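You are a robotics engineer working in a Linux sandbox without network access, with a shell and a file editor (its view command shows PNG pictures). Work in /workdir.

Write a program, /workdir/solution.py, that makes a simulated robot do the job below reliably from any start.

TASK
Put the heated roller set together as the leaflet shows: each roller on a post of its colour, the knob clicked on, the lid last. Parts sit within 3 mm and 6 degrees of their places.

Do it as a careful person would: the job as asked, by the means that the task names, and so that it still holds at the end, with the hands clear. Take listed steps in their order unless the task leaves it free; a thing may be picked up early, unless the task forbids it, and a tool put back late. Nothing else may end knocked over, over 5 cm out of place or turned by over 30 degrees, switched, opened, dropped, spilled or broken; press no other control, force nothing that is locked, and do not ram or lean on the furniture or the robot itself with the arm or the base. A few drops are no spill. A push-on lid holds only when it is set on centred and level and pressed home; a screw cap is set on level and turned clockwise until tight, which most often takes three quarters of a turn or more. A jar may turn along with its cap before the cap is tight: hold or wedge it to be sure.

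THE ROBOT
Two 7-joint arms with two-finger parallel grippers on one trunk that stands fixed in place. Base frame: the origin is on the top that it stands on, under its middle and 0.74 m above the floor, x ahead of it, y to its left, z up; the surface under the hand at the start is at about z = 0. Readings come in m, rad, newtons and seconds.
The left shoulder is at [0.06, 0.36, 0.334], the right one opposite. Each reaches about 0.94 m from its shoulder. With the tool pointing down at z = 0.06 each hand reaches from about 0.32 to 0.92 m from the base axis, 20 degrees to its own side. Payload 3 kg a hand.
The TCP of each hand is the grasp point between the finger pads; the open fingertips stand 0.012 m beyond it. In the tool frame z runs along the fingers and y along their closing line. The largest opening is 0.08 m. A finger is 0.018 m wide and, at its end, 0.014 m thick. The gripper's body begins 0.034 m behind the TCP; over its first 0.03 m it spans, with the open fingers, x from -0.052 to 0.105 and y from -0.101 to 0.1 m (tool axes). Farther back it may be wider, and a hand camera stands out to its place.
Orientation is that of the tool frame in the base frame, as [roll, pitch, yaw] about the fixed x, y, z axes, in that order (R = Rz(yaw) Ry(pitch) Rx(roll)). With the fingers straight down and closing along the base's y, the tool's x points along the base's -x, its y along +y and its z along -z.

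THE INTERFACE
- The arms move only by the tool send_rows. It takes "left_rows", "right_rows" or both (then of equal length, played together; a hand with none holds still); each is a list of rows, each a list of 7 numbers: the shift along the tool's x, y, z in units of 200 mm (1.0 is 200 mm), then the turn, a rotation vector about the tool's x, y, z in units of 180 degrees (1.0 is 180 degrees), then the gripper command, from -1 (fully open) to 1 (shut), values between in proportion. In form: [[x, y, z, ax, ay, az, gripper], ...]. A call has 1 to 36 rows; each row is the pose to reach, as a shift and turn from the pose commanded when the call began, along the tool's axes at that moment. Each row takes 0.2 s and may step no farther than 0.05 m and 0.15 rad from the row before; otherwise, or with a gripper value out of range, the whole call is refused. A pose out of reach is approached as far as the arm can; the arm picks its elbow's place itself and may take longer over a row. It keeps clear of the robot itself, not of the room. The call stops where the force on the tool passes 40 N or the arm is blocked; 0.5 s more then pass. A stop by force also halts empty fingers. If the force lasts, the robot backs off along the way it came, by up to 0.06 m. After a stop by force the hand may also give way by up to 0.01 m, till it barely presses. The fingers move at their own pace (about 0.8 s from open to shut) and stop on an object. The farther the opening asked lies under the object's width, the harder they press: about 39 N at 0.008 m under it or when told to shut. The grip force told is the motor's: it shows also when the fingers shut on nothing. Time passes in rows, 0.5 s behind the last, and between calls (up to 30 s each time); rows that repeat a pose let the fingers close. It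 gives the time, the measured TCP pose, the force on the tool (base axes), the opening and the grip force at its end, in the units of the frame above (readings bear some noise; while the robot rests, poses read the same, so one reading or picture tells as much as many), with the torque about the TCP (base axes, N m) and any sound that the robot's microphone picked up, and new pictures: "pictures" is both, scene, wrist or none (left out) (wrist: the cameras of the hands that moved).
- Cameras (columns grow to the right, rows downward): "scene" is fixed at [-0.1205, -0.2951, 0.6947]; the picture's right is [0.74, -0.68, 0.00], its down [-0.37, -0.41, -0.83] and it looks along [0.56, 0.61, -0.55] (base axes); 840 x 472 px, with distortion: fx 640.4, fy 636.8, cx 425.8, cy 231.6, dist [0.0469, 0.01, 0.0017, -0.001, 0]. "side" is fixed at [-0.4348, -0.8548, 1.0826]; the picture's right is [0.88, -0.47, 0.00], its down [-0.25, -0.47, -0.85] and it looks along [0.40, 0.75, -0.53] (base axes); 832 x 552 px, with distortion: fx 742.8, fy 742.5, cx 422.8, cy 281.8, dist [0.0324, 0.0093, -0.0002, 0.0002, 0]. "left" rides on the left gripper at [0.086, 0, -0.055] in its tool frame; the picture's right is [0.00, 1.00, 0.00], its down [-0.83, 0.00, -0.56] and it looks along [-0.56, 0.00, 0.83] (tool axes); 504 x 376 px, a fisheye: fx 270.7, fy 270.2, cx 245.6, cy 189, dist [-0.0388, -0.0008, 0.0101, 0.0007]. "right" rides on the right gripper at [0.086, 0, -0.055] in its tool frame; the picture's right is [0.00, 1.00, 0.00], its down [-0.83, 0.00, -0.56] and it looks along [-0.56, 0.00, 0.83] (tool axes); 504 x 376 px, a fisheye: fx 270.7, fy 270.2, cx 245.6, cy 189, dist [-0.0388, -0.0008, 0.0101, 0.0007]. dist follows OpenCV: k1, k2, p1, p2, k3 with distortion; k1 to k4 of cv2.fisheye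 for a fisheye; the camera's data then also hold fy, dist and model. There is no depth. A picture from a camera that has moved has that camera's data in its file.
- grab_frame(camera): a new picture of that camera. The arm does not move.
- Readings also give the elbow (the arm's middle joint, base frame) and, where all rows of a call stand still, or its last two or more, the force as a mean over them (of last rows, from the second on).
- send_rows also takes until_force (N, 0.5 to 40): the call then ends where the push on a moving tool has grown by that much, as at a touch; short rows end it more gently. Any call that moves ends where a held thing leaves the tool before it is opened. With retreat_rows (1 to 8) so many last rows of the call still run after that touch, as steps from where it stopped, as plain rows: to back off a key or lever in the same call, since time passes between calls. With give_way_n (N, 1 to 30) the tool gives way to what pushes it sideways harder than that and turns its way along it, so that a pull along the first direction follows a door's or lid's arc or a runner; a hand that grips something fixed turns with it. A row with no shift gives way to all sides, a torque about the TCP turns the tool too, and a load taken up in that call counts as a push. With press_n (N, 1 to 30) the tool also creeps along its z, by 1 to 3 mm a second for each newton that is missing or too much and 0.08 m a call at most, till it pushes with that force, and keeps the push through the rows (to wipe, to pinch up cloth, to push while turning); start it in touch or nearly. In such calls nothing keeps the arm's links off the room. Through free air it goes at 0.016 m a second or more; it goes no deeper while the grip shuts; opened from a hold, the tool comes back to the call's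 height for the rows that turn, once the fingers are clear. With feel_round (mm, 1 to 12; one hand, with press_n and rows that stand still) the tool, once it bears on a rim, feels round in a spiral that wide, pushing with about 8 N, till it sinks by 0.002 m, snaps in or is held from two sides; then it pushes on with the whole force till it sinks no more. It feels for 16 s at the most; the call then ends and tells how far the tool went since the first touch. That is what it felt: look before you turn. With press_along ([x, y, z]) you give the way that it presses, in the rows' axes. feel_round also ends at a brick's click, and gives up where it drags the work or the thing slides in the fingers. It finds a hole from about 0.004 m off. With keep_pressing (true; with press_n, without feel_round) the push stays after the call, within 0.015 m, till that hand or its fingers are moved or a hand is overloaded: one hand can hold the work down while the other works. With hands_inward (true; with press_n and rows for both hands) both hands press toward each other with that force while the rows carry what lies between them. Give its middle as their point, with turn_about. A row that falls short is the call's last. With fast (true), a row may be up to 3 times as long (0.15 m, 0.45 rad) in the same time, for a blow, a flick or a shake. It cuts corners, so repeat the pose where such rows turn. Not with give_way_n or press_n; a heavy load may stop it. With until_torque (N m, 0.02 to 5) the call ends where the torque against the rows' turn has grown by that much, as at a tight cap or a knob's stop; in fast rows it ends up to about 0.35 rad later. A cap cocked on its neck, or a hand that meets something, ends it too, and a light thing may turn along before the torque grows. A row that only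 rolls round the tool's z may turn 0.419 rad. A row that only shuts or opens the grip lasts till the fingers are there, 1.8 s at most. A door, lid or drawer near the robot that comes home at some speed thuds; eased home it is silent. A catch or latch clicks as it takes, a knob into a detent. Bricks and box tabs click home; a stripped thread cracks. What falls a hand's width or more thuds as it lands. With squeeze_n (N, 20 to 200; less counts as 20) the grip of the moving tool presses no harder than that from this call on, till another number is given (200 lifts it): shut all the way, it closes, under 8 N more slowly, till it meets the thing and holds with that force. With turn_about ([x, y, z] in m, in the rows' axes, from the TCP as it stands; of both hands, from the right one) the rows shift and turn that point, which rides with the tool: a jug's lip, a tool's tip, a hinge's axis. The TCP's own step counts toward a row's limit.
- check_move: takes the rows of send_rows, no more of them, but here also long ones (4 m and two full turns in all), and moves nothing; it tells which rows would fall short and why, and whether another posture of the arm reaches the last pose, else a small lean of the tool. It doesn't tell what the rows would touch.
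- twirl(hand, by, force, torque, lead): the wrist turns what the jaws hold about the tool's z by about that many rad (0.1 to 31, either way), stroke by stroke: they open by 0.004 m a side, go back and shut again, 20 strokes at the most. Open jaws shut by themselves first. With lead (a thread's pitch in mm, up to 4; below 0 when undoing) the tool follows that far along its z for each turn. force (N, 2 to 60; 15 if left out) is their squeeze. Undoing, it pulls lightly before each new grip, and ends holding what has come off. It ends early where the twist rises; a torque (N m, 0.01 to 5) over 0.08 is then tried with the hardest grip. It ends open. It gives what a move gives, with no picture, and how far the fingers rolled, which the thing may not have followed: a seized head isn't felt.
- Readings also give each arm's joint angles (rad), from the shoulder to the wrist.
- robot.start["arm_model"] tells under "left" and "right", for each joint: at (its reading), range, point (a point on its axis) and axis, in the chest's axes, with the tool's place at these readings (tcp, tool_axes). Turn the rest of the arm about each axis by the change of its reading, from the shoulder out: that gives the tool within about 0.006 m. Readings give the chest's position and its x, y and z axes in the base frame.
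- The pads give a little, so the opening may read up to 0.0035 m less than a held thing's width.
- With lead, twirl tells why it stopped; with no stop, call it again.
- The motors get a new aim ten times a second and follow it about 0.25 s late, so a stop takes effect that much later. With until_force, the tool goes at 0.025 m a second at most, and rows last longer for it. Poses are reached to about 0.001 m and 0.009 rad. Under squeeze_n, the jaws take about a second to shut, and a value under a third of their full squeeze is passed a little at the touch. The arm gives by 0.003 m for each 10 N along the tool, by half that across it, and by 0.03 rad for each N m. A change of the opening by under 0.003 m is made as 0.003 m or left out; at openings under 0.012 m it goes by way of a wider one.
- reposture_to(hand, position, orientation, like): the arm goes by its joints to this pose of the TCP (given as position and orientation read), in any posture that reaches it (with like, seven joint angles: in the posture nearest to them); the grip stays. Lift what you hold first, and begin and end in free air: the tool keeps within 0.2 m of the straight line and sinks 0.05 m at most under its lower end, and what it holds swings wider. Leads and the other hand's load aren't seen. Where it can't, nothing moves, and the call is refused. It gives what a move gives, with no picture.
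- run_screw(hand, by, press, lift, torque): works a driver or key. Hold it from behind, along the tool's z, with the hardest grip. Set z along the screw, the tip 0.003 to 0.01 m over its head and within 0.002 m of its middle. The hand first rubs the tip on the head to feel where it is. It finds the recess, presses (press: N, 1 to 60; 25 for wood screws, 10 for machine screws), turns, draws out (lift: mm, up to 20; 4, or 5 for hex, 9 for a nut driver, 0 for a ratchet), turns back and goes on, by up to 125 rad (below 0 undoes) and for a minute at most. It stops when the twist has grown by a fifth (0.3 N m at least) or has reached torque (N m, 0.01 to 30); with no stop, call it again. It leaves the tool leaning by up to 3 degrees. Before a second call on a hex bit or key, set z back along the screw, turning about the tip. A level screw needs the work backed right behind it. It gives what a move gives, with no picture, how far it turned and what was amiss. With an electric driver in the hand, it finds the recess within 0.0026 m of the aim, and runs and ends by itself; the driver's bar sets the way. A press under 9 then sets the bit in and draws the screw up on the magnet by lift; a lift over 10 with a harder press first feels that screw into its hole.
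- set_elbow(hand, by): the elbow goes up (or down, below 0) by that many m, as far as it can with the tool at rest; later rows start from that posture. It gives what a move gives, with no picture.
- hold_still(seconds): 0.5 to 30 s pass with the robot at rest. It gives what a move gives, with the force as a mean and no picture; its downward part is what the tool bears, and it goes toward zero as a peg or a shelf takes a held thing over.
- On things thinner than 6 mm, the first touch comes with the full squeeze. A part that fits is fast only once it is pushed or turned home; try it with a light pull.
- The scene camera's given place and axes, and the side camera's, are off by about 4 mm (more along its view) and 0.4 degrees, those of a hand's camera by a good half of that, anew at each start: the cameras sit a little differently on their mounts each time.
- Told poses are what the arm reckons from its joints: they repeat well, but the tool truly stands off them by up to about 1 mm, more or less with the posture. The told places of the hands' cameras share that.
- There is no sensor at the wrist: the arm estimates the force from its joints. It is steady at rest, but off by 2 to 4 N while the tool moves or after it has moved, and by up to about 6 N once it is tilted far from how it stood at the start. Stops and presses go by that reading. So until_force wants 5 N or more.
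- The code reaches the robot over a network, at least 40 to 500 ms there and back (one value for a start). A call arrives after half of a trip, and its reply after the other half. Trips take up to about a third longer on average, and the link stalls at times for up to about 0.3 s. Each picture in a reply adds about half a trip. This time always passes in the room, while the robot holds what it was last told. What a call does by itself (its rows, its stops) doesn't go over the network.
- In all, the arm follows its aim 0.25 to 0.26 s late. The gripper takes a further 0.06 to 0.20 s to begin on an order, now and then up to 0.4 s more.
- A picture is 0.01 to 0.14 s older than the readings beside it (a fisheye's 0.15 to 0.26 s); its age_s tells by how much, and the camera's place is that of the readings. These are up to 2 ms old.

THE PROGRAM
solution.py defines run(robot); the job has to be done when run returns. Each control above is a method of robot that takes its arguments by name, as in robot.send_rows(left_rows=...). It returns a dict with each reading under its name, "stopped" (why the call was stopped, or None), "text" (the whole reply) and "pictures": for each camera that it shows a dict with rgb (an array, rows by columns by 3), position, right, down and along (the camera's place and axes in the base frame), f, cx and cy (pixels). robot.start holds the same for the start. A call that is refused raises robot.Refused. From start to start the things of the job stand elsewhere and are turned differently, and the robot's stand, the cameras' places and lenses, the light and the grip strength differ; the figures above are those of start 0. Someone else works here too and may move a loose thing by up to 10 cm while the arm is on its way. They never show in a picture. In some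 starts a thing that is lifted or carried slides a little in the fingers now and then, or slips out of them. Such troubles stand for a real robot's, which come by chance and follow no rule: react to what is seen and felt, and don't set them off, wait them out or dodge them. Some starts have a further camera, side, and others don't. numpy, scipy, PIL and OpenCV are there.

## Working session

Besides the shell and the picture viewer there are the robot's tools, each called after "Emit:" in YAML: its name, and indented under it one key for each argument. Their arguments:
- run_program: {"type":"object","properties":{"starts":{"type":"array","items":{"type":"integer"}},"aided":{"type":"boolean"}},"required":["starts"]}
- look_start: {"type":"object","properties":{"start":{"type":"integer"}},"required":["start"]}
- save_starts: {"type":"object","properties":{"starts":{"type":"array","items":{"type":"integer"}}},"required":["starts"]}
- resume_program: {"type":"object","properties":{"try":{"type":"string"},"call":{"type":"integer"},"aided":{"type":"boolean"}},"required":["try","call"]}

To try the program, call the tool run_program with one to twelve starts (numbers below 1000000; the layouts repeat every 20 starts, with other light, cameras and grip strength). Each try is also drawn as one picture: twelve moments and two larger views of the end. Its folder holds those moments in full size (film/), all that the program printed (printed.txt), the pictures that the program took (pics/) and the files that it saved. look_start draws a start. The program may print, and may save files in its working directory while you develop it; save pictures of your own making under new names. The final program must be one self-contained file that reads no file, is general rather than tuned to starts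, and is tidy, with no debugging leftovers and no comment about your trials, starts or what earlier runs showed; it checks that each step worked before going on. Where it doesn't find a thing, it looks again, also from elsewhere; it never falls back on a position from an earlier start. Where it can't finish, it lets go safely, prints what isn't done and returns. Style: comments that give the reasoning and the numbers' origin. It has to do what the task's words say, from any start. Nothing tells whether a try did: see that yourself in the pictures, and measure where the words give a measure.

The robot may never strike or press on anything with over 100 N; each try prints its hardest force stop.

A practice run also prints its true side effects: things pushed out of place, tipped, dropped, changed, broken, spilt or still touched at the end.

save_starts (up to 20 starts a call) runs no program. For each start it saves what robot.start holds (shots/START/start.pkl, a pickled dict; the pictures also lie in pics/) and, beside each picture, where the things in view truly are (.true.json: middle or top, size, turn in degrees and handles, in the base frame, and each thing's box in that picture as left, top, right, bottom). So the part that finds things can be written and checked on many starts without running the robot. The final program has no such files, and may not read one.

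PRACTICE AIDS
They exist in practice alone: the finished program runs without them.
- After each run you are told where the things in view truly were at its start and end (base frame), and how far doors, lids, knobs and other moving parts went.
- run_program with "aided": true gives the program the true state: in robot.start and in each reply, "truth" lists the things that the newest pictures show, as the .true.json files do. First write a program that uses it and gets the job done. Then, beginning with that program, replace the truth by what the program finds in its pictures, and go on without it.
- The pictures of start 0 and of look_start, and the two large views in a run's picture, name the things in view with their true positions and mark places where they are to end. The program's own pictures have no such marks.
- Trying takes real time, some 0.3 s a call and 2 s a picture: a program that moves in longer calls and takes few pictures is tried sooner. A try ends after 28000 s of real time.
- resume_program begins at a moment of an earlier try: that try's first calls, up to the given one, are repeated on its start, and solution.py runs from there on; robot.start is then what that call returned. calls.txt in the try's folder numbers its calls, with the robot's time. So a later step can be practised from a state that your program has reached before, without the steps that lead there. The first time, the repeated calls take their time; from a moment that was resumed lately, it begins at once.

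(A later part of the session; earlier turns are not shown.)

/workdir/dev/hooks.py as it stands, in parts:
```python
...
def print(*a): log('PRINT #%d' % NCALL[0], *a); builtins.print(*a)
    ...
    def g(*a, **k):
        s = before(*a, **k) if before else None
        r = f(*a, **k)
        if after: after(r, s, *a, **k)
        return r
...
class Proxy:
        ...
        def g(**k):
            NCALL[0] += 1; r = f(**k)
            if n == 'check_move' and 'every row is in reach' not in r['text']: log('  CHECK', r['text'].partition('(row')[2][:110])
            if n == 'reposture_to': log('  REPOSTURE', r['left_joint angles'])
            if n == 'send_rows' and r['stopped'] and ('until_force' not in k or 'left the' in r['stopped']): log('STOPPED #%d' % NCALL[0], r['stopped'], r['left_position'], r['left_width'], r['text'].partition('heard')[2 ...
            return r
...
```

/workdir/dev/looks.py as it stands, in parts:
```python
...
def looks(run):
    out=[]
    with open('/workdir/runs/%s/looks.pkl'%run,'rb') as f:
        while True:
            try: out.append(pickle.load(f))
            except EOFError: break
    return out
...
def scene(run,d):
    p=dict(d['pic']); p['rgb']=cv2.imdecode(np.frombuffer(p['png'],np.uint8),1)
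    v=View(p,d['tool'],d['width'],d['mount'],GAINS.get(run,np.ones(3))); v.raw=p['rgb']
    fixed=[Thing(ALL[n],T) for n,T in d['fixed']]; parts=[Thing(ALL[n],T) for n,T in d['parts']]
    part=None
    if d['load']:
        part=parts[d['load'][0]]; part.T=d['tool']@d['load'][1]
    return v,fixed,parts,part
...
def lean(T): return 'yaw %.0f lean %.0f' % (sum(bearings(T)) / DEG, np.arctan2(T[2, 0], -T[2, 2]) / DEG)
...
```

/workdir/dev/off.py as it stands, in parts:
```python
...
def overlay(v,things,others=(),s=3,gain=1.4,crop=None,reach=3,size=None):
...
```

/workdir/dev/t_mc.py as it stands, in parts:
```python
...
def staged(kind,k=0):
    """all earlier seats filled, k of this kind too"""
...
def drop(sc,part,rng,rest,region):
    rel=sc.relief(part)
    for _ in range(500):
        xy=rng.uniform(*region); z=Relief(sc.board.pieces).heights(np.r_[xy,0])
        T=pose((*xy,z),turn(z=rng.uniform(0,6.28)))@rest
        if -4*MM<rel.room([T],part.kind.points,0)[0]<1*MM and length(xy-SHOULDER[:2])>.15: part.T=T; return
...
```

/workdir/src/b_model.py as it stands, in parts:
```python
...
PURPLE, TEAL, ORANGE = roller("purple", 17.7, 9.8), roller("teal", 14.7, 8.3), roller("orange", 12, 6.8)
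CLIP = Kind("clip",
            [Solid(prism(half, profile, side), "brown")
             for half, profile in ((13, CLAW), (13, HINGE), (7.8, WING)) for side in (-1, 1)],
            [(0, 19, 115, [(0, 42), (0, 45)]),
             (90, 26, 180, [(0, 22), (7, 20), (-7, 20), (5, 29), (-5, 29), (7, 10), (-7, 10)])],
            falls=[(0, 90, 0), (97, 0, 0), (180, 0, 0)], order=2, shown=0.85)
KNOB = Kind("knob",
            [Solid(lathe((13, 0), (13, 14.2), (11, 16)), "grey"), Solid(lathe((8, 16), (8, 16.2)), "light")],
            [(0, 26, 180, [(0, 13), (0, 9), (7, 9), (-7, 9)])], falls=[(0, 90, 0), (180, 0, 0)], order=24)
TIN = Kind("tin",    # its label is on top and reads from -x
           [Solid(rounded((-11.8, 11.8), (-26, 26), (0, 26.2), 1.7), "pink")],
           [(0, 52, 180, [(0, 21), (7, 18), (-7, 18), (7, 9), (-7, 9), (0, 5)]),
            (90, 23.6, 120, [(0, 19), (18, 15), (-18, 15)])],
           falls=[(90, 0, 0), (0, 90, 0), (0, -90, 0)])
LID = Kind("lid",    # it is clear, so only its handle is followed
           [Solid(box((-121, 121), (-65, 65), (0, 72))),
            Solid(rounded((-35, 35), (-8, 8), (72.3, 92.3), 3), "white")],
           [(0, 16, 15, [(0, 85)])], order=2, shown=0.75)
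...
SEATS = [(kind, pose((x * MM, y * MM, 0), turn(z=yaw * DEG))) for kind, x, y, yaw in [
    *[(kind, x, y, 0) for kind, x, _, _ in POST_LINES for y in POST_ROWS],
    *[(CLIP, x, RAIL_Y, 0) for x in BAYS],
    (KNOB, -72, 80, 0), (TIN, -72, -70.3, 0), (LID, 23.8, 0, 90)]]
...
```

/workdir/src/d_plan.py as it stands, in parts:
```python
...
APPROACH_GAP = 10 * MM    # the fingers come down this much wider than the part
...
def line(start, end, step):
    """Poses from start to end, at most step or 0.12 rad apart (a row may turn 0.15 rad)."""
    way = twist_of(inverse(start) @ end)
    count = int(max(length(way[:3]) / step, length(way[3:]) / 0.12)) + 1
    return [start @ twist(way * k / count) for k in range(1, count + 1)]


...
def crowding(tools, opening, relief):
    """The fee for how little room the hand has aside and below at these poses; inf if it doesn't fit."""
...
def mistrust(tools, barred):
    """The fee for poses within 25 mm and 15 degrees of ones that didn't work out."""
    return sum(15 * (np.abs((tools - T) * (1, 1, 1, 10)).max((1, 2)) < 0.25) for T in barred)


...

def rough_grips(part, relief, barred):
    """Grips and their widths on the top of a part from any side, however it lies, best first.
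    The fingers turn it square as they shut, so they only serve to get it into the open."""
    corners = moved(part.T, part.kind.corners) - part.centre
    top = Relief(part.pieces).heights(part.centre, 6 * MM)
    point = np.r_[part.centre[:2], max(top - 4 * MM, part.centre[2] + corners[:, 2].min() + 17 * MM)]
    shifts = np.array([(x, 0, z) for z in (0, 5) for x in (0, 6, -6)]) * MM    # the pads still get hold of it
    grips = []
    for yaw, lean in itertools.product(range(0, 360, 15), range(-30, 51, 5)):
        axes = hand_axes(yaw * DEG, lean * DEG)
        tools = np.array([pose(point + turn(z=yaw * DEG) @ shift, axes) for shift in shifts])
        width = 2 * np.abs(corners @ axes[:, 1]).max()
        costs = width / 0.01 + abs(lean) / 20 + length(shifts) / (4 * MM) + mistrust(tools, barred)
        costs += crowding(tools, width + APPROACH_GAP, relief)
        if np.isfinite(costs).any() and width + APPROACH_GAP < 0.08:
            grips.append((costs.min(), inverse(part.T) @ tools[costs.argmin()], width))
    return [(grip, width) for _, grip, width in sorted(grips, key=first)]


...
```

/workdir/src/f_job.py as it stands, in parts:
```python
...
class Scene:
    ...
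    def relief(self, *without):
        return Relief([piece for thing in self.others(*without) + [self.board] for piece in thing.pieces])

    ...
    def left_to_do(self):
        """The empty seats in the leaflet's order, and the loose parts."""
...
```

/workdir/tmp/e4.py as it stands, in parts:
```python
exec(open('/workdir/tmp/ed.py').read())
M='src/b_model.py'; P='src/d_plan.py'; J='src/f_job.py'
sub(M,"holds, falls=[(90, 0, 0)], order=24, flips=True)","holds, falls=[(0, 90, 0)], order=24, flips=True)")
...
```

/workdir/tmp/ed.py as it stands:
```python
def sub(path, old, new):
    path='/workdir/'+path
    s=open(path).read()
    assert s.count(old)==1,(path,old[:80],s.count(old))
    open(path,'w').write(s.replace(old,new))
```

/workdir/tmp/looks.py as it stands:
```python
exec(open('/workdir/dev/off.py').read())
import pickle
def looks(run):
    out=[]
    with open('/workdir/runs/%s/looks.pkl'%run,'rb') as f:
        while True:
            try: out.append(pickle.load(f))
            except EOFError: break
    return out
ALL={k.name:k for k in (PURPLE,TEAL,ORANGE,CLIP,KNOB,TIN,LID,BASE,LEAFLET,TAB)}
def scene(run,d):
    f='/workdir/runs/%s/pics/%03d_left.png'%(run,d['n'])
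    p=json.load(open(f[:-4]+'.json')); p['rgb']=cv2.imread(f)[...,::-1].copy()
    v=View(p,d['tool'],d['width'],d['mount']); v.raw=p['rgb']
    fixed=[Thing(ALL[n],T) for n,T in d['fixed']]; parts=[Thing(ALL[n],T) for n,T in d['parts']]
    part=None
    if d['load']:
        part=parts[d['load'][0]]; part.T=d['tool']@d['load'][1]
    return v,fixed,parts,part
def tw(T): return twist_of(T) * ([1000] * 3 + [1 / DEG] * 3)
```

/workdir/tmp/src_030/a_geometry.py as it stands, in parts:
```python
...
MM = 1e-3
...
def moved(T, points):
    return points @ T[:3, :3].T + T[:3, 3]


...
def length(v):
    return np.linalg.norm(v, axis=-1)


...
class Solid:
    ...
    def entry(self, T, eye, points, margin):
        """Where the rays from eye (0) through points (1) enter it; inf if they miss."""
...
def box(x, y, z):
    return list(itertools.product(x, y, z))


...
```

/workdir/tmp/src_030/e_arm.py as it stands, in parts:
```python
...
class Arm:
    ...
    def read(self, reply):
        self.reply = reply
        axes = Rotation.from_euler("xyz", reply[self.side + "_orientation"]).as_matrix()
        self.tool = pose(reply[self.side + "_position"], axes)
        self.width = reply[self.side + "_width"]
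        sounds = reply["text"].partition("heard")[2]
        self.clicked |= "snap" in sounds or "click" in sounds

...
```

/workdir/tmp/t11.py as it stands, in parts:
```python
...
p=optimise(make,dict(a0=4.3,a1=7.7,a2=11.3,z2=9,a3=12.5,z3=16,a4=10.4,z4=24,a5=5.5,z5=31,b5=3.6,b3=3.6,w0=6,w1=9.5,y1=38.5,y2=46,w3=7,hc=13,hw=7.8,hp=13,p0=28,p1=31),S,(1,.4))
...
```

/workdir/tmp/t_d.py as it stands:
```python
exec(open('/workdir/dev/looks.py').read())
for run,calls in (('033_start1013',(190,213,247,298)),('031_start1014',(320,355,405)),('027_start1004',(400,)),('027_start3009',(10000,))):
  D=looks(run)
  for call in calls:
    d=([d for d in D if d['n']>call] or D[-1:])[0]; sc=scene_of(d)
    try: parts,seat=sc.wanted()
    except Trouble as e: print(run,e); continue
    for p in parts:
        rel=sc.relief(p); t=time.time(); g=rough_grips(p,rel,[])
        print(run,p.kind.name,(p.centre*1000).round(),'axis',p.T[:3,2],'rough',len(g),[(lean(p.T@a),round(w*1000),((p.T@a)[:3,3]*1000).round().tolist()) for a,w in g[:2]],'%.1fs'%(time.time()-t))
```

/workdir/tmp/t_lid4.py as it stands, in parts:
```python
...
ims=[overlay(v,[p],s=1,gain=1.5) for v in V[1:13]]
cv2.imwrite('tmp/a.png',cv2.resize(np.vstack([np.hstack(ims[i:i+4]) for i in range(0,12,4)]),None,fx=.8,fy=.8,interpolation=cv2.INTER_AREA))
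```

```bash
cd /workdir && awk '/^ROUGH/{f=1} f' runs/034_start1013/log.txt | grep -vE "^    part (teal|orange|clip|tin|knob|lid)|seated|REPOST" | cut -c1-170 | awk '!/^  #/ || /until|w0.0|STOP|w[123][0-9]\./' | head -26; echo; grep -E "^(MOVE|PRINT|STOPPED|ROUGH|END)" runs/035_start1014/log.txt | cut -c1-150 | head -40; grep -B12 -A4 "stopped in row 1 " runs/035_start1014/log.txt | cut -c1-170 | head -24
```

```text
ROUGH flipped False
MOVE #189 purple roller [531. 505.  36.] yaw 0 lean 0 -> [240.  48.  36.] yaw -0 lean 0 STAGE cost 0.0 w35 tcp [-23.  -2.  60.] 1.2s
    fit purple roller 0.72 77 at [514.3 504.9   9. ] by [-1.5 -0.2 -0.  -0.   0.   0.4]
  #194 t451 n12 [523.4 505.4  72.6] err [-0.   0.3 -0.1] w45.8 F [-0.3  0.5  1.3] q [-0.1  2.4  0.1  0.4 -0.4] {'until_force': 8}  
  #195 t452 n1 [523.1 505.5  72.5] err [-0.3  0.1 -0.1] w0.0 F [-1.3 -1.1  1.3] q [-0.1  2.4  0.1  0.4 -0.4]   
PRINT #196 Setback: the fingers didn't close on the purple roller
PARTS True 1.0s 4
    part purple roller [535.4 503.8  36.2] tilt 29 yaw -4 0.82 112 loose
MOVE-NONE #213
ROUGH flipped False
MOVE #219 purple roller [535. 504.  36.] yaw 0 lean -0 -> [240.  48.  36.] yaw -0 lean -0 STAGE cost 0.0 w36 tcp [-23.  -2.  60.] 1.4s
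    fit purple roller 0.67 68 at [520.5 503.1   9. ] by [ 0.2 -0.1 -0.  -0.   0.   0.4]
  #224 t500 n12 [529.4 503.4  72.3] err [-0.2 -0.3 -0.5] w46.1 F [-0.8 -0.9  1.3] q [-0.1  2.4  0.1  0.4 -0.4] {'until_force': 8}  
  #225 t501 n1 [529.3 503.3  72.5] err [-0.1 -0.1  0.2] w0.0 F [-1.3 -0.9 -0.1] q [-0.1  2.4  0.1  0.4 -0.4]   
PRINT #226 Setback: the fingers didn't close on the purple roller
PARTS True 1.6s 8
    part purple roller [542.5 503.3  36.2] tilt 29 yaw -6 0.91 177 loose
MOVE-NONE #255
ROUGH flipped False
MOVE #260 purple roller [542. 503.  36.] yaw -0 lean 0 -> [240.  48.  36.] yaw -0 lean 0 STAGE cost 0.0 w36 tcp [-23.  -2.  60.] 1.4s
    fit purple roller 0.83 76 at [526.7 503.1   9. ] by [-0.6 -0.1  0.  -0.  -0.   1.3]
  #265 t566 n12 [535.7 502.8  72.8] err [-0.1 -0.3  0.2] w45.2 F [-1.5  0.   0.1] q [-0.1  2.4  0.1  0.4 -0.3] {'until_force': 8}  
  #266 t567 n1 [535.4 502.8  72.8] err [-0.3  0.   0. ] w0.0 F [-0.6 -0.1  0.5] q [-0.1  2.4  0.1  0.4 -0.3]   
PRINT #267 Setback: the fingers didn't close on the purple roller
PARTS True 2.8s 13
    part purple roller [549.  504.   36.2] tilt 29 yaw -5 0.97 226 loose

MOVE-NONE #320
ROUGH flipped False
MOVE #325 orange roller [417. 421.  66.] yaw 90 lean -20 -> [398. 237.  26.] yaw 90 lean -20 STAGE cost 0.0 w63 tcp [-7. -6. 31.] 1.2s
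STOPPED #334 stopped in row 9 (left hand): the held thing left the tool; the commanded pose is now the measured one [0.4124, 0.2769, 0.1495] 0.0 : thu
PRINT #334 Setback: the part slipped out of the fingers
MOVE #351 orange roller [226. 251.  45.] yaw -36 lean 30 -> [384. 495.  85.] yaw 0 lean 30 final cost 5.5 w24 tcp [ 1. -1. 56.] 1.9s
MOVE-NONE #367
ROUGH flipped False
MOVE #372 orange roller [413. 326.  26.] yaw 90 lean 0 -> [398. 237.  26.] yaw 90 lean 0 STAGE cost 0.0 w64 tcp [-7. -0. 31.] 1.3s
PRINT #384 Setback: the orange roller was only just got into the open, and may lie any way
MOVE #401 orange roller [399. 238.  26.] yaw -174 lean -25 -> [343.  -2.  31.] yaw -52 lean 65 STAGE cost 21.3 w24 tcp [-7.  0. 38.] 1.6s
STOPPED #415 stopped in row 12 (left hand): the held thing left the tool; the commanded pose is now the measured one [0.4018, 0.1258, 0.0677] 0.0 
PRINT #415 Setback: the part slipped out of the fingers
MOVE #445 orange roller [511.  79.  12.] yaw 62 lean -30 -> [343.  -2.  31.] yaw -52 lean 60 STAGE cost 19.0 w24 tcp [-7.  0. 57.] 1.5s
MOVE #459 orange roller [343.  -2.  31.] yaw -67 lean 0 -> [384. 448.  85.] yaw 0 lean 0 final cost 1.0 w24 tcp [ 0.  0. 57.] 1.4s
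MOVE #476 clip [240. 530.  37.] yaw 3 lean 20 -> [470. 401.  77.] yaw -90 lean 20 final cost 10.6 w26 tcp [ 0.  8. 37.] 4.4s
MOVE #514 clip [241. 590.  37.] yaw 91 lean 15 -> [440. 400.  77.] yaw 0 lean 15 final cost 4.1 w19 tcp [-2.  0. 53.] 3.4s
MOVE #534 clip [240. 470.  37.] yaw 92 lean 40 -> [398. 237.  37.] yaw -20 lean 40 STAGE cost 18.0 w19 tcp [ 3.  0. 45.] 5.8s
MOVE #548 clip [398. 237.  37.] yaw -20 lean 0 -> [410. 400.  77.] yaw 0 lean 0 final cost 1.5 w19 tcp [ 0.  0. 50.] 2.0s
PRINT #557 Setback: the part slipped out of the fingers
STOPPED #558 stopped in row 1 (left hand): the held thing left the tool; the commanded pose is now the measured one [0.3972, 0.2369, 0.1649] 0.0 : thu
PRINT #558 Setback: stopped in row 1 (left hand): the held thing left the tool; the commanded pose is now the measured one
MOVE #587 clip [395. 237.  37.] yaw -21 lean -0 -> [410. 400.  77.] yaw 0 lean 0 final cost 1.5 w19 tcp [ 0.  0. 50.] 2.1s
PRINT #591 Setback: the clip isn't where it was
MOVE #637 clip [303. 270.  27.] yaw -28 lean 25 -> [463. -29.  13.] yaw -44 lean 25 STAGE cost 29.4 w19 tcp [-7.  0. 39.] 10.3s
MOVE #651 clip [463. -29.  13.] yaw -44 lean -25 -> [343.  -2.  23.] yaw -52 lean 65 STAGE cost 16.6 w19 tcp [-7.  0. 45.] 5.3s
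MOVE #666 clip [343.  -2.  23.] yaw -52 lean 0 -> [410. 400.  77.] yaw 0 lean 0 final cost 1.5 w19 tcp [ 0.  0. 50.] 2.1s
MOVE #683 clip [240. 410.  37.] yaw 0 lean 30 -> [398. 237.  37.] yaw -20 lean 30 STAGE cost 30.7 w26 tcp [-0. -9. 36.] 2.7s
MOVE #697 clip [398. 237.  37.] yaw -110 lean 5 -> [380. 400.  77.] yaw 0 lean 5 final cost 2.5 w19 tcp [-1.  0. 50.] 1.0s
MOVE #714 knob [219. 765.  22.] yaw -3 lean -10 -> [328. 576.  62.] yaw 0 lean -10 final cost 4.3 w26 tcp [-1.  0. 21.] 1.2s
MOVE #736 tin [219. 680.  26.] yaw 2 lean -5 -> [398. 237.  27.] yaw -65 lean -5 STAGE cost 16.3 w52 tcp [-1.  0. 29.] 2.5s
MOVE #751 tin [398. 237.  27.] yaw -65 lean 10 -> [328. 425.  67.] yaw 0 lean 10 final cost 6.0 w52 tcp [ 1.  0. 29.] 1.1s
MOVE #781 lid [384. 729.  59.] yaw 3 lean -0 -> [424. 496. 100.] yaw 90 lean 0 final cost 0.8 w16 tcp [ 0.  0. 89.] 1.0s
PRINT #817 The set is together.
END calls 817 cpu 163 real 1071
  #548 t1084 n1 [400.7 236.3  98.6] err [0.3 0.  0.1] w24.3 F [0.3 0.8 0.2] q [ 0.1  2.3 -0.   1.2  0. ] {'pictures': 'wrist'}  
    fit clip 0.80 63 at [397.8 237.   13.7] by [-0.5  0.2 -0.  -0.  -0.  -0.7]
MOVE #548 clip [398. 237.  37.] yaw -20 lean 0 -> [410. 400.  77.] yaw 0 lean 0 final cost 1.5 w19 tcp [ 0.  0. 50.] 2.0s
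  #550 t1088 n2 [400.5 236.  130.5] err [-0.2 -0.3  0.4] w24.3 F [ 0.6  0.5 -0.2] q [ 0.1  2.3 -0.   1.3  0. ]   
  #551 t1090 n8 [398.8 237.4 130.4] err [0.5 0.5 0.3] w24.3 F [-0.8 -0.1 -0.3] q [ 0.1  2.9  0.   0.4 -0. ]   
  #552 t1091 n2 [397.8 236.3 101.4] err [-0.5 -0.6 -0.6] w29.5 F [-0.1 -0.7  0.2] q [ 0.1  2.9 -0.   0.3  0. ]   
  #553 t1092 n1 [398.  236.6 101.7] err [0.2 0.3 0.3] w29.5 F [ 0.  -0.8  0.1] q [ 0.1  2.9 -0.   0.3  0. ] {'pictures': 'wrist'}  
    fit clip 0.98 103 at [397.1 236.8  13.7] by [-1.2 -0.1 -0.1 -0.  -0.  -1. ]
  #554 t1092 n1 [396.8 236.4 101.5] err [-0.3 -0.4 -0.2] w29.5 F [ 0.  -1.1 -0.2] q [ 0.1  2.9  0.   0.3 -0. ]   
  #555 t1096 n13 [397.7 237.   63.8] err [0.6 0.2 0.1] w29.5 F [ 0.5 -0.9  0.7] q [ 0.1  2.8 -0.1  0.2  0. ] {'until_force': 8}  
  #556 t1097 n1 [397.7 237.   63.8] err [0. 0. 0.] w18.2 F [ 0.6 -0.8  0.9] q [ 0.1  2.8 -0.1  0.2  0. ]   
PRINT #557 Setback: the part slipped out of the fingers
STOPPED #558 stopped in row 1 (left hand): the held thing left the tool; the commanded pose is now the measured one [0.3972, 0.2369, 0.1649] 0.0 : thud
stopped in row 1 (left hand): the held thing left the
PRINT #558 Setback: stopped in row 1 (left hand): the held thing left the tool; the commanded pose is now the measured one
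  #559 t1100 n1 [397.1 237.  164.8] err [-0.1  0.1 -0.1] w0.0 F [ 0.2 -1.5  0.5] q [ 0.1  2.8  0.1  0.5 -0.1]   
  #561 t1102 n7 [398.2 236.6 260.2] err [-0.1 -0.3  0.2] w0.0 F [-0.4 -0.9  0.2] q [ 0.1  2.6 -0.   1.1 -0.2]   
  REPOSTURE [0.209, -0.332, 0.162, 2.578, -0.009, 1.145, -0.243]
  #563 t1104 n1 [398.4 236.7 260. ] err [ 0.  -0.1  0. ] w50.2 F [-0.7 -0.9  0.2] q [ 0.2  2.6 -0.   1.1 -0.2]   
```

```bash
cd /workdir && awk '/^PRINT #558/{f=1} /^MOVE #637/{f=0} f' runs/035_start1014/log.txt | grep -E "PARTS|part clip|fit|PRINT" | cut -c1-150; cat > tmp/v7.py <<'E'
exec(open('/workdir/dev/looks.py').read())
run='035_start1014'; D=[d for d in looks(run) if 560<d['n']<640]; print([(d['n'],d['stage']) for d in D])
ims=[]
for d in [D[k] for k in (0,1,6,7,8,9)]:
    v,fixed,parts,held=scene(run,d); im=overlay(v,[],s=1,gain=1.3); cv2.putText(im,'#%d'%d['n'],(4,16),0,.6,(0,255,255),2); ims.append(im)
cv2.imwrite('tmp/a.png',np.vstack([np.hstack(ims[i:i+3]) for i in range(0,len(ims),3)]))
E
python3 tmp/v7.py
```

```text
PRINT #558 Setback: stopped in row 1 (left hand): the held thing left the tool; the commanded pose is now the measured one
PARTS True 9.4s 8
    part clip [470.3 400.7  77. ] tilt 0 yaw -178 0.92 153 seated
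    part clip [440.  400.6  77. ] tilt 0 yaw -179 0.94 184 seated
    part clip [240.1 410.4  36.6] tilt 0 yaw 91 0.88 169 loose
    part clip [395.5 237.3  37. ] tilt 0 yaw 159 0.92 255 loose
    fit clip 0.00 105 at [395.5 237.2  13.5] by [-0.  0.  0.  0.  0.  0.]
PRINT #591 Setback: the clip isn't where it was
PARTS True 34.3s 13
    part clip [470.2 401.   76.9] tilt 0 yaw -179 0.87 259 seated
    part clip [439.7 400.5  76.9] tilt 0 yaw 180 0.93 298 seated
    part clip [239.9 410.3  36.6] tilt 0 yaw 90 0.92 375 loose
    part clip [302.7 269.8  26.5] tilt 90 yaw 71 1.00 487 loose
[(566, 'survey'), (569, 'survey'), (572, 'survey'), (575, 'survey'), (578, 'survey'), (581, 'survey'), (584, 'survey'), (587, 'survey'), (591, 'pick'), (599, 'survey'), (602, 'survey'), (605, 'survey'), (608, 'survey'), (611, 'survey'), (614, 'survey'), (617, 'survey'), (620, 'survey'), (624, 'survey'), (627, 'survey'), (631, 'survey'), (634, 'survey'), (637, 'survey')]
```

View /workdir/tmp/a.png

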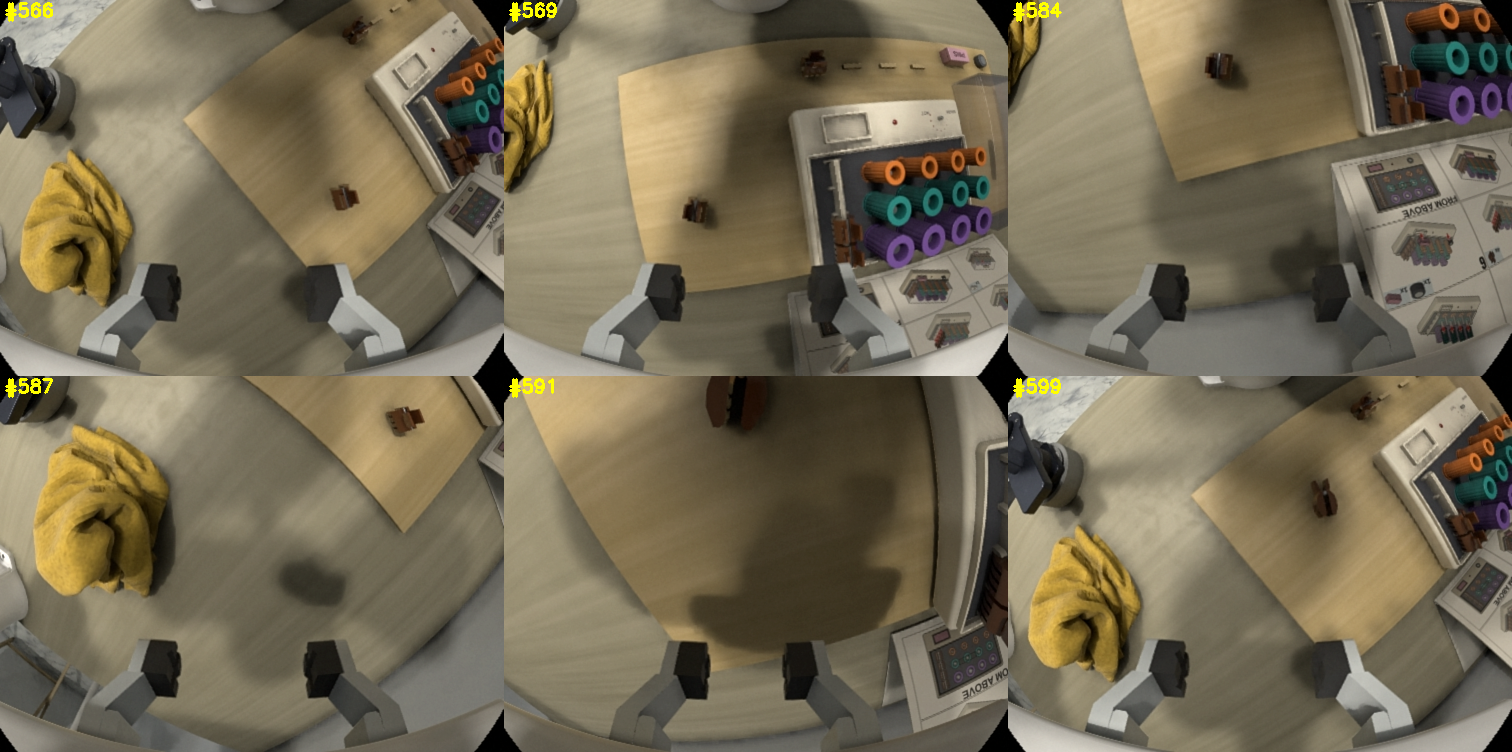

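```bash
cd /workdir && grep -E "^  #(58[5-9]|59[0-2]) " runs/035_start1014/log.txt | cut -c1-170; head -c 600 runs/035_start1014/calls.txt; echo; grep -nE "^ *(58[7-9]|59[01]|30[89]|31[0-2])\b" runs/035_start1014/calls.txt | cut -c1-260; cat runs/035_start1014/printed.txt | tail -5 | cut -c1-300
```

```text
  #585 t1138 n14 [342.7  22.7 239.7] err [-0.1 -0.2 -0.3] w50.2 F [-0.1 -0.1  1.1] q [ 0.4  2.4  0.1  1.  -0. ]   
  #586 t1139 n1 [343.   22.9 239.7] err [ 0.2 -0.  -0.3] w50.2 F [ 0.  -0.1  1.1] q [ 0.4  2.4  0.1  1.  -0. ]   
  #587 t1140 n1 [343.   22.8 239.7] err [ 0.  -0.1  0. ] w50.2 F [ 0.  -0.1  1.1] q [ 0.4  2.4  0.1  1.  -0. ] {'pictures': 'wrist'}  
  #589 t1155 n12 [395.5 238.3 129.5] err [0.  1.  1.1] w50.2 F [-1.  -0.5  0.9] q [ 0.2  2.9  0.1  0.4 -0.1]   
  #590 t1156 n2 [394.9 237.2 101.9] err [-0.6 -0.1 -0.1] w29.1 F [-0.4 -0.4  1.2] q [ 0.2  2.9  0.   0.3 -0. ]   
  #591 t1157 n1 [394.9 237.2 102.1] err [0.  0.  0.2] w29.1 F [-0.4 -0.4  1.1] q [ 0.2  2.9  0.   0.3 -0. ] {'pictures': 'wrist'}  
1 3.0 s send_rows
2 6.0 s send_rows
3 6.8 s send_rows
4 7.5 s send_rows
5 10.6 s send_rows
6 11.4 s send_rows
7 12.1 s send_rows
8 15.2 s send_rows
9 16.0 s send_rows
10 16.7 s send_rows
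11 19.8 s send_rows
12 20.6 s send_rows
13 21.3 s send_rows
14 28.9 s send_rows
15 29.7 s send_rows
16 30.5 s send_rows
17 34.3 s send_rows
18 35.1 s send_rows
19 35.9 s send_rows
20 39.8 s send_rows
21 40.6 s send_rows
22 41.4 s send_rows
23 45.2 s send_rows
24 45.9 s send_rows
25 46.7 s send_rows
26 50.3 s send_rows
27 51.1 s send_rows
28 51.9 s send_rows
29 55.5 s send_rows
30 56.2 s send_rows
31 57.0 s sen
308:308 634.0 s send_rows
309:309 634.8 s send_rows
310:310 635.6 s send_rows
311:311 641.1 s send_rows
312:312 644.0 s send_rows
587:587 1139.6 s send_rows
588:588 1152.0 s check_move
589:589 1155.1 s send_rows
590:590 1156.0 s send_rows
591:591 1156.8 s send_rows
Setback: the part slipped out of the fingers
Setback: the part slipped out of the fingers
Setback: stopped in row 1 (left hand): the held thing left the tool; the commanded pose is now the measured one
Setback: the clip isn't where it was
The set is together.
```

```bash
cd /workdir && python3 - <<'E'
exec(open('tmp/ed.py').read())
sub('src/d_plan.py','''def rough_grips(part, relief, barred):''','''def pinched(part, tools):
    """How wide the part is between the pads, for tools that have the same closing line."""
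    pads = np.array([moved(T, np.array(box((-6, 0, 6), [0], (-5, 2, 9))) * MM) for T in tools])
    eyes = [part.centre + far * tools[0, :3, 1] for far in (-1000, 1000)]
    entries = [np.min([solid.entry(T, eye, pads, 0) for solid, T in part.pieces], axis=(0, 2)) for eye in eyes]
    return 1000 * (2 - sum(entries))


def rough_grips(part, relief, barred):''')
sub('src/d_plan.py','''    shifts = np.array([(x, 0, z) for z in (0, 5) for x in (0, 6, -6)]) * MM    # the pads still get hold of it
''','''    shifts = np.array(box((0, 6, -6), [0], (0, 5))) * MM
''')
sub('src/d_plan.py','''        costs = width / 0.01 + abs(lean) / 20 + length(shifts) / (4 * MM) + mistrust(tools, barred)
        costs += crowding(tools, width + APPROACH_GAP, relief)
''','''        share = pinched(part, tools) / width    # pads that only catch a corner squeeze the part out
        costs = np.where(share > 0.7, width / 0.01 - 10 * share + abs(lean) / 20 + length(shifts) / (4 * MM), np.inf)
        costs += mistrust(tools, barred) + crowding(tools, width + APPROACH_GAP, relief)
''')
E
python3 tmp/t_d.py; cat > tmp/t_r.py <<'E'
exec(open('/workdir/dev/t_mc.py').read().split("if __name__")[0])
rng=np.random.default_rng(1)
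for kind in (ORANGE,PURPLE,CLIP,KNOB,TIN,LID):
    for r,rest in enumerate(kind.rests):
        sc=staged(kind,sum(k is kind for k,_ in SEATS)-1); part=[p for p in sc.left_to_do()[1] if p.kind is kind][0]
        if kind is not LID: drop(sc,part,rng,rest,((.3,.15),(.49,.3)))
        t=time.time(); g=rough_grips(part,sc.relief(part),[])
        print(kind.name,r,len(g),[(lean(part.T@a),round(w*1000),(((part.T@a)[:3,3]-part.centre)*1000).round().tolist()) for a,w in g[:1]],'%.1fs'%(time.time()-t))
E
python3 tmp/t_r.py
```

```text
033_start1013 purple roller [531. 505.  36.] axis [0.49 0.   0.87] rough 3 [('yaw -0 lean -0', 35, [531.0, 505.0, 73.0]), ('yaw -0 lean 5', 35, [525.0, 505.0, 68.0])] 0.6s
033_start1013 purple roller [531. 506.  36.] axis [0.49 0.   0.87] rough 3 [('yaw 0 lean -0', 35, [531.0, 506.0, 73.0]), ('yaw 0 lean 5', 35, [525.0, 506.0, 68.0])] 0.6s
033_start1013 purple roller [531. 505.  36.] axis [0.49 0.01 0.87] rough 3 [('yaw 0 lean -0', 36, [531.0, 505.0, 73.0]), ('yaw 0 lean 5', 36, [525.0, 505.0, 68.0])] 0.6s
033_start1013 purple roller [531. 505.  36.] axis [0.49 0.01 0.87] rough 2 [('yaw -0 lean -0', 36, [531.0, 505.0, 73.0]), ('yaw -15 lean -0', 44, [531.0, 505.0, 73.0])] 0.6s
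031_start1014 orange roller [417. 421.  66.] axis [ 1.  0. -0.] rough 2 [('yaw 90 lean -20', 63, [417.0, 415.0, 73.0]), ('yaw -90 lean 20', 63, [417.0, 415.0, 73.0])] 0.6s
031_start1014 orange roller [417. 421.  65.] axis [ 1. -0.  0.] rough 6 [('yaw 90 lean -20', 63, [417.0, 415.0, 73.0]), ('yaw -90 lean 20', 63, [417.0, 415.0, 73.0])] 0.7s
031_start1014 orange roller [417. 421.  65.] axis [ 1. -0.  0.] rough 2 [('yaw 90 lean -20', 63, [417.0, 415.0, 73.0]), ('yaw -90 lean 20', 63, [417.0, 415.0, 73.0])] 0.6s
027_start1004 purple roller [537. 489.  37.] axis [0.43 0.41 0.8 ] rough 0 [] 0.8s
027_start3009 tin [525. 482.  19.] axis [ 0.98  0.06 -0.2 ] rough 0 [] 0.4s
orange roller 0 405 [('yaw 0 lean 0', 24, [0.0, 0.0, 27.0])] 1.0s
orange roller 1 175 [('yaw -210 lean 5', 26, [0.0, -0.0, 7.0])] 0.8s
purple roller 0 267 [('yaw 90 lean 0', 35, [0.0, 0.0, 27.0])] 0.8s
purple roller 1 27 [('yaw -240 lean 0', 70, [0.0, 0.0, 18.0])] 0.7s
clip 0 263 [('yaw 15 lean 0', 28, [0.0, 0.0, 16.0])] 0.9s
clip 1 408 [('yaw -30 lean 0', 27, [0.0, 0.0, 9.0])] 1.0s
clip 2 408 [('yaw -180 lean 0', 26, [-0.0, -0.0, 9.0])] 1.1s
clip 3 408 [('yaw -90 lean 0', 29, [0.0, 0.0, 20.0])] 0.9s
knob 0 148 [('yaw 45 lean 0', 26, [0.0, 0.0, 9.0])] 0.6s
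knob 1 408 [('yaw -105 lean -0', 18, [0.0, 0.0, 9.0])] 0.7s
knob 2 408 [('yaw 60 lean 0', 26, [0.0, 0.0, 9.0])] 0.7s
tin 0 352 [('yaw 60 lean 0', 24, [0.0, 0.0, 9.0])] 0.6s
tin 1 408 [('yaw -105 lean 0', 24, [0.0, 0.0, 22.0])] 0.6s
tin 2 398 [('yaw -150 lean 0', 32, [0.0, 0.0, 8.0])] 0.6s
tin 3 403 [('yaw -150 lean 0', 28, [0.0, 0.0, 8.0])] 0.6s
lid 0 0 [] 0.7s
```

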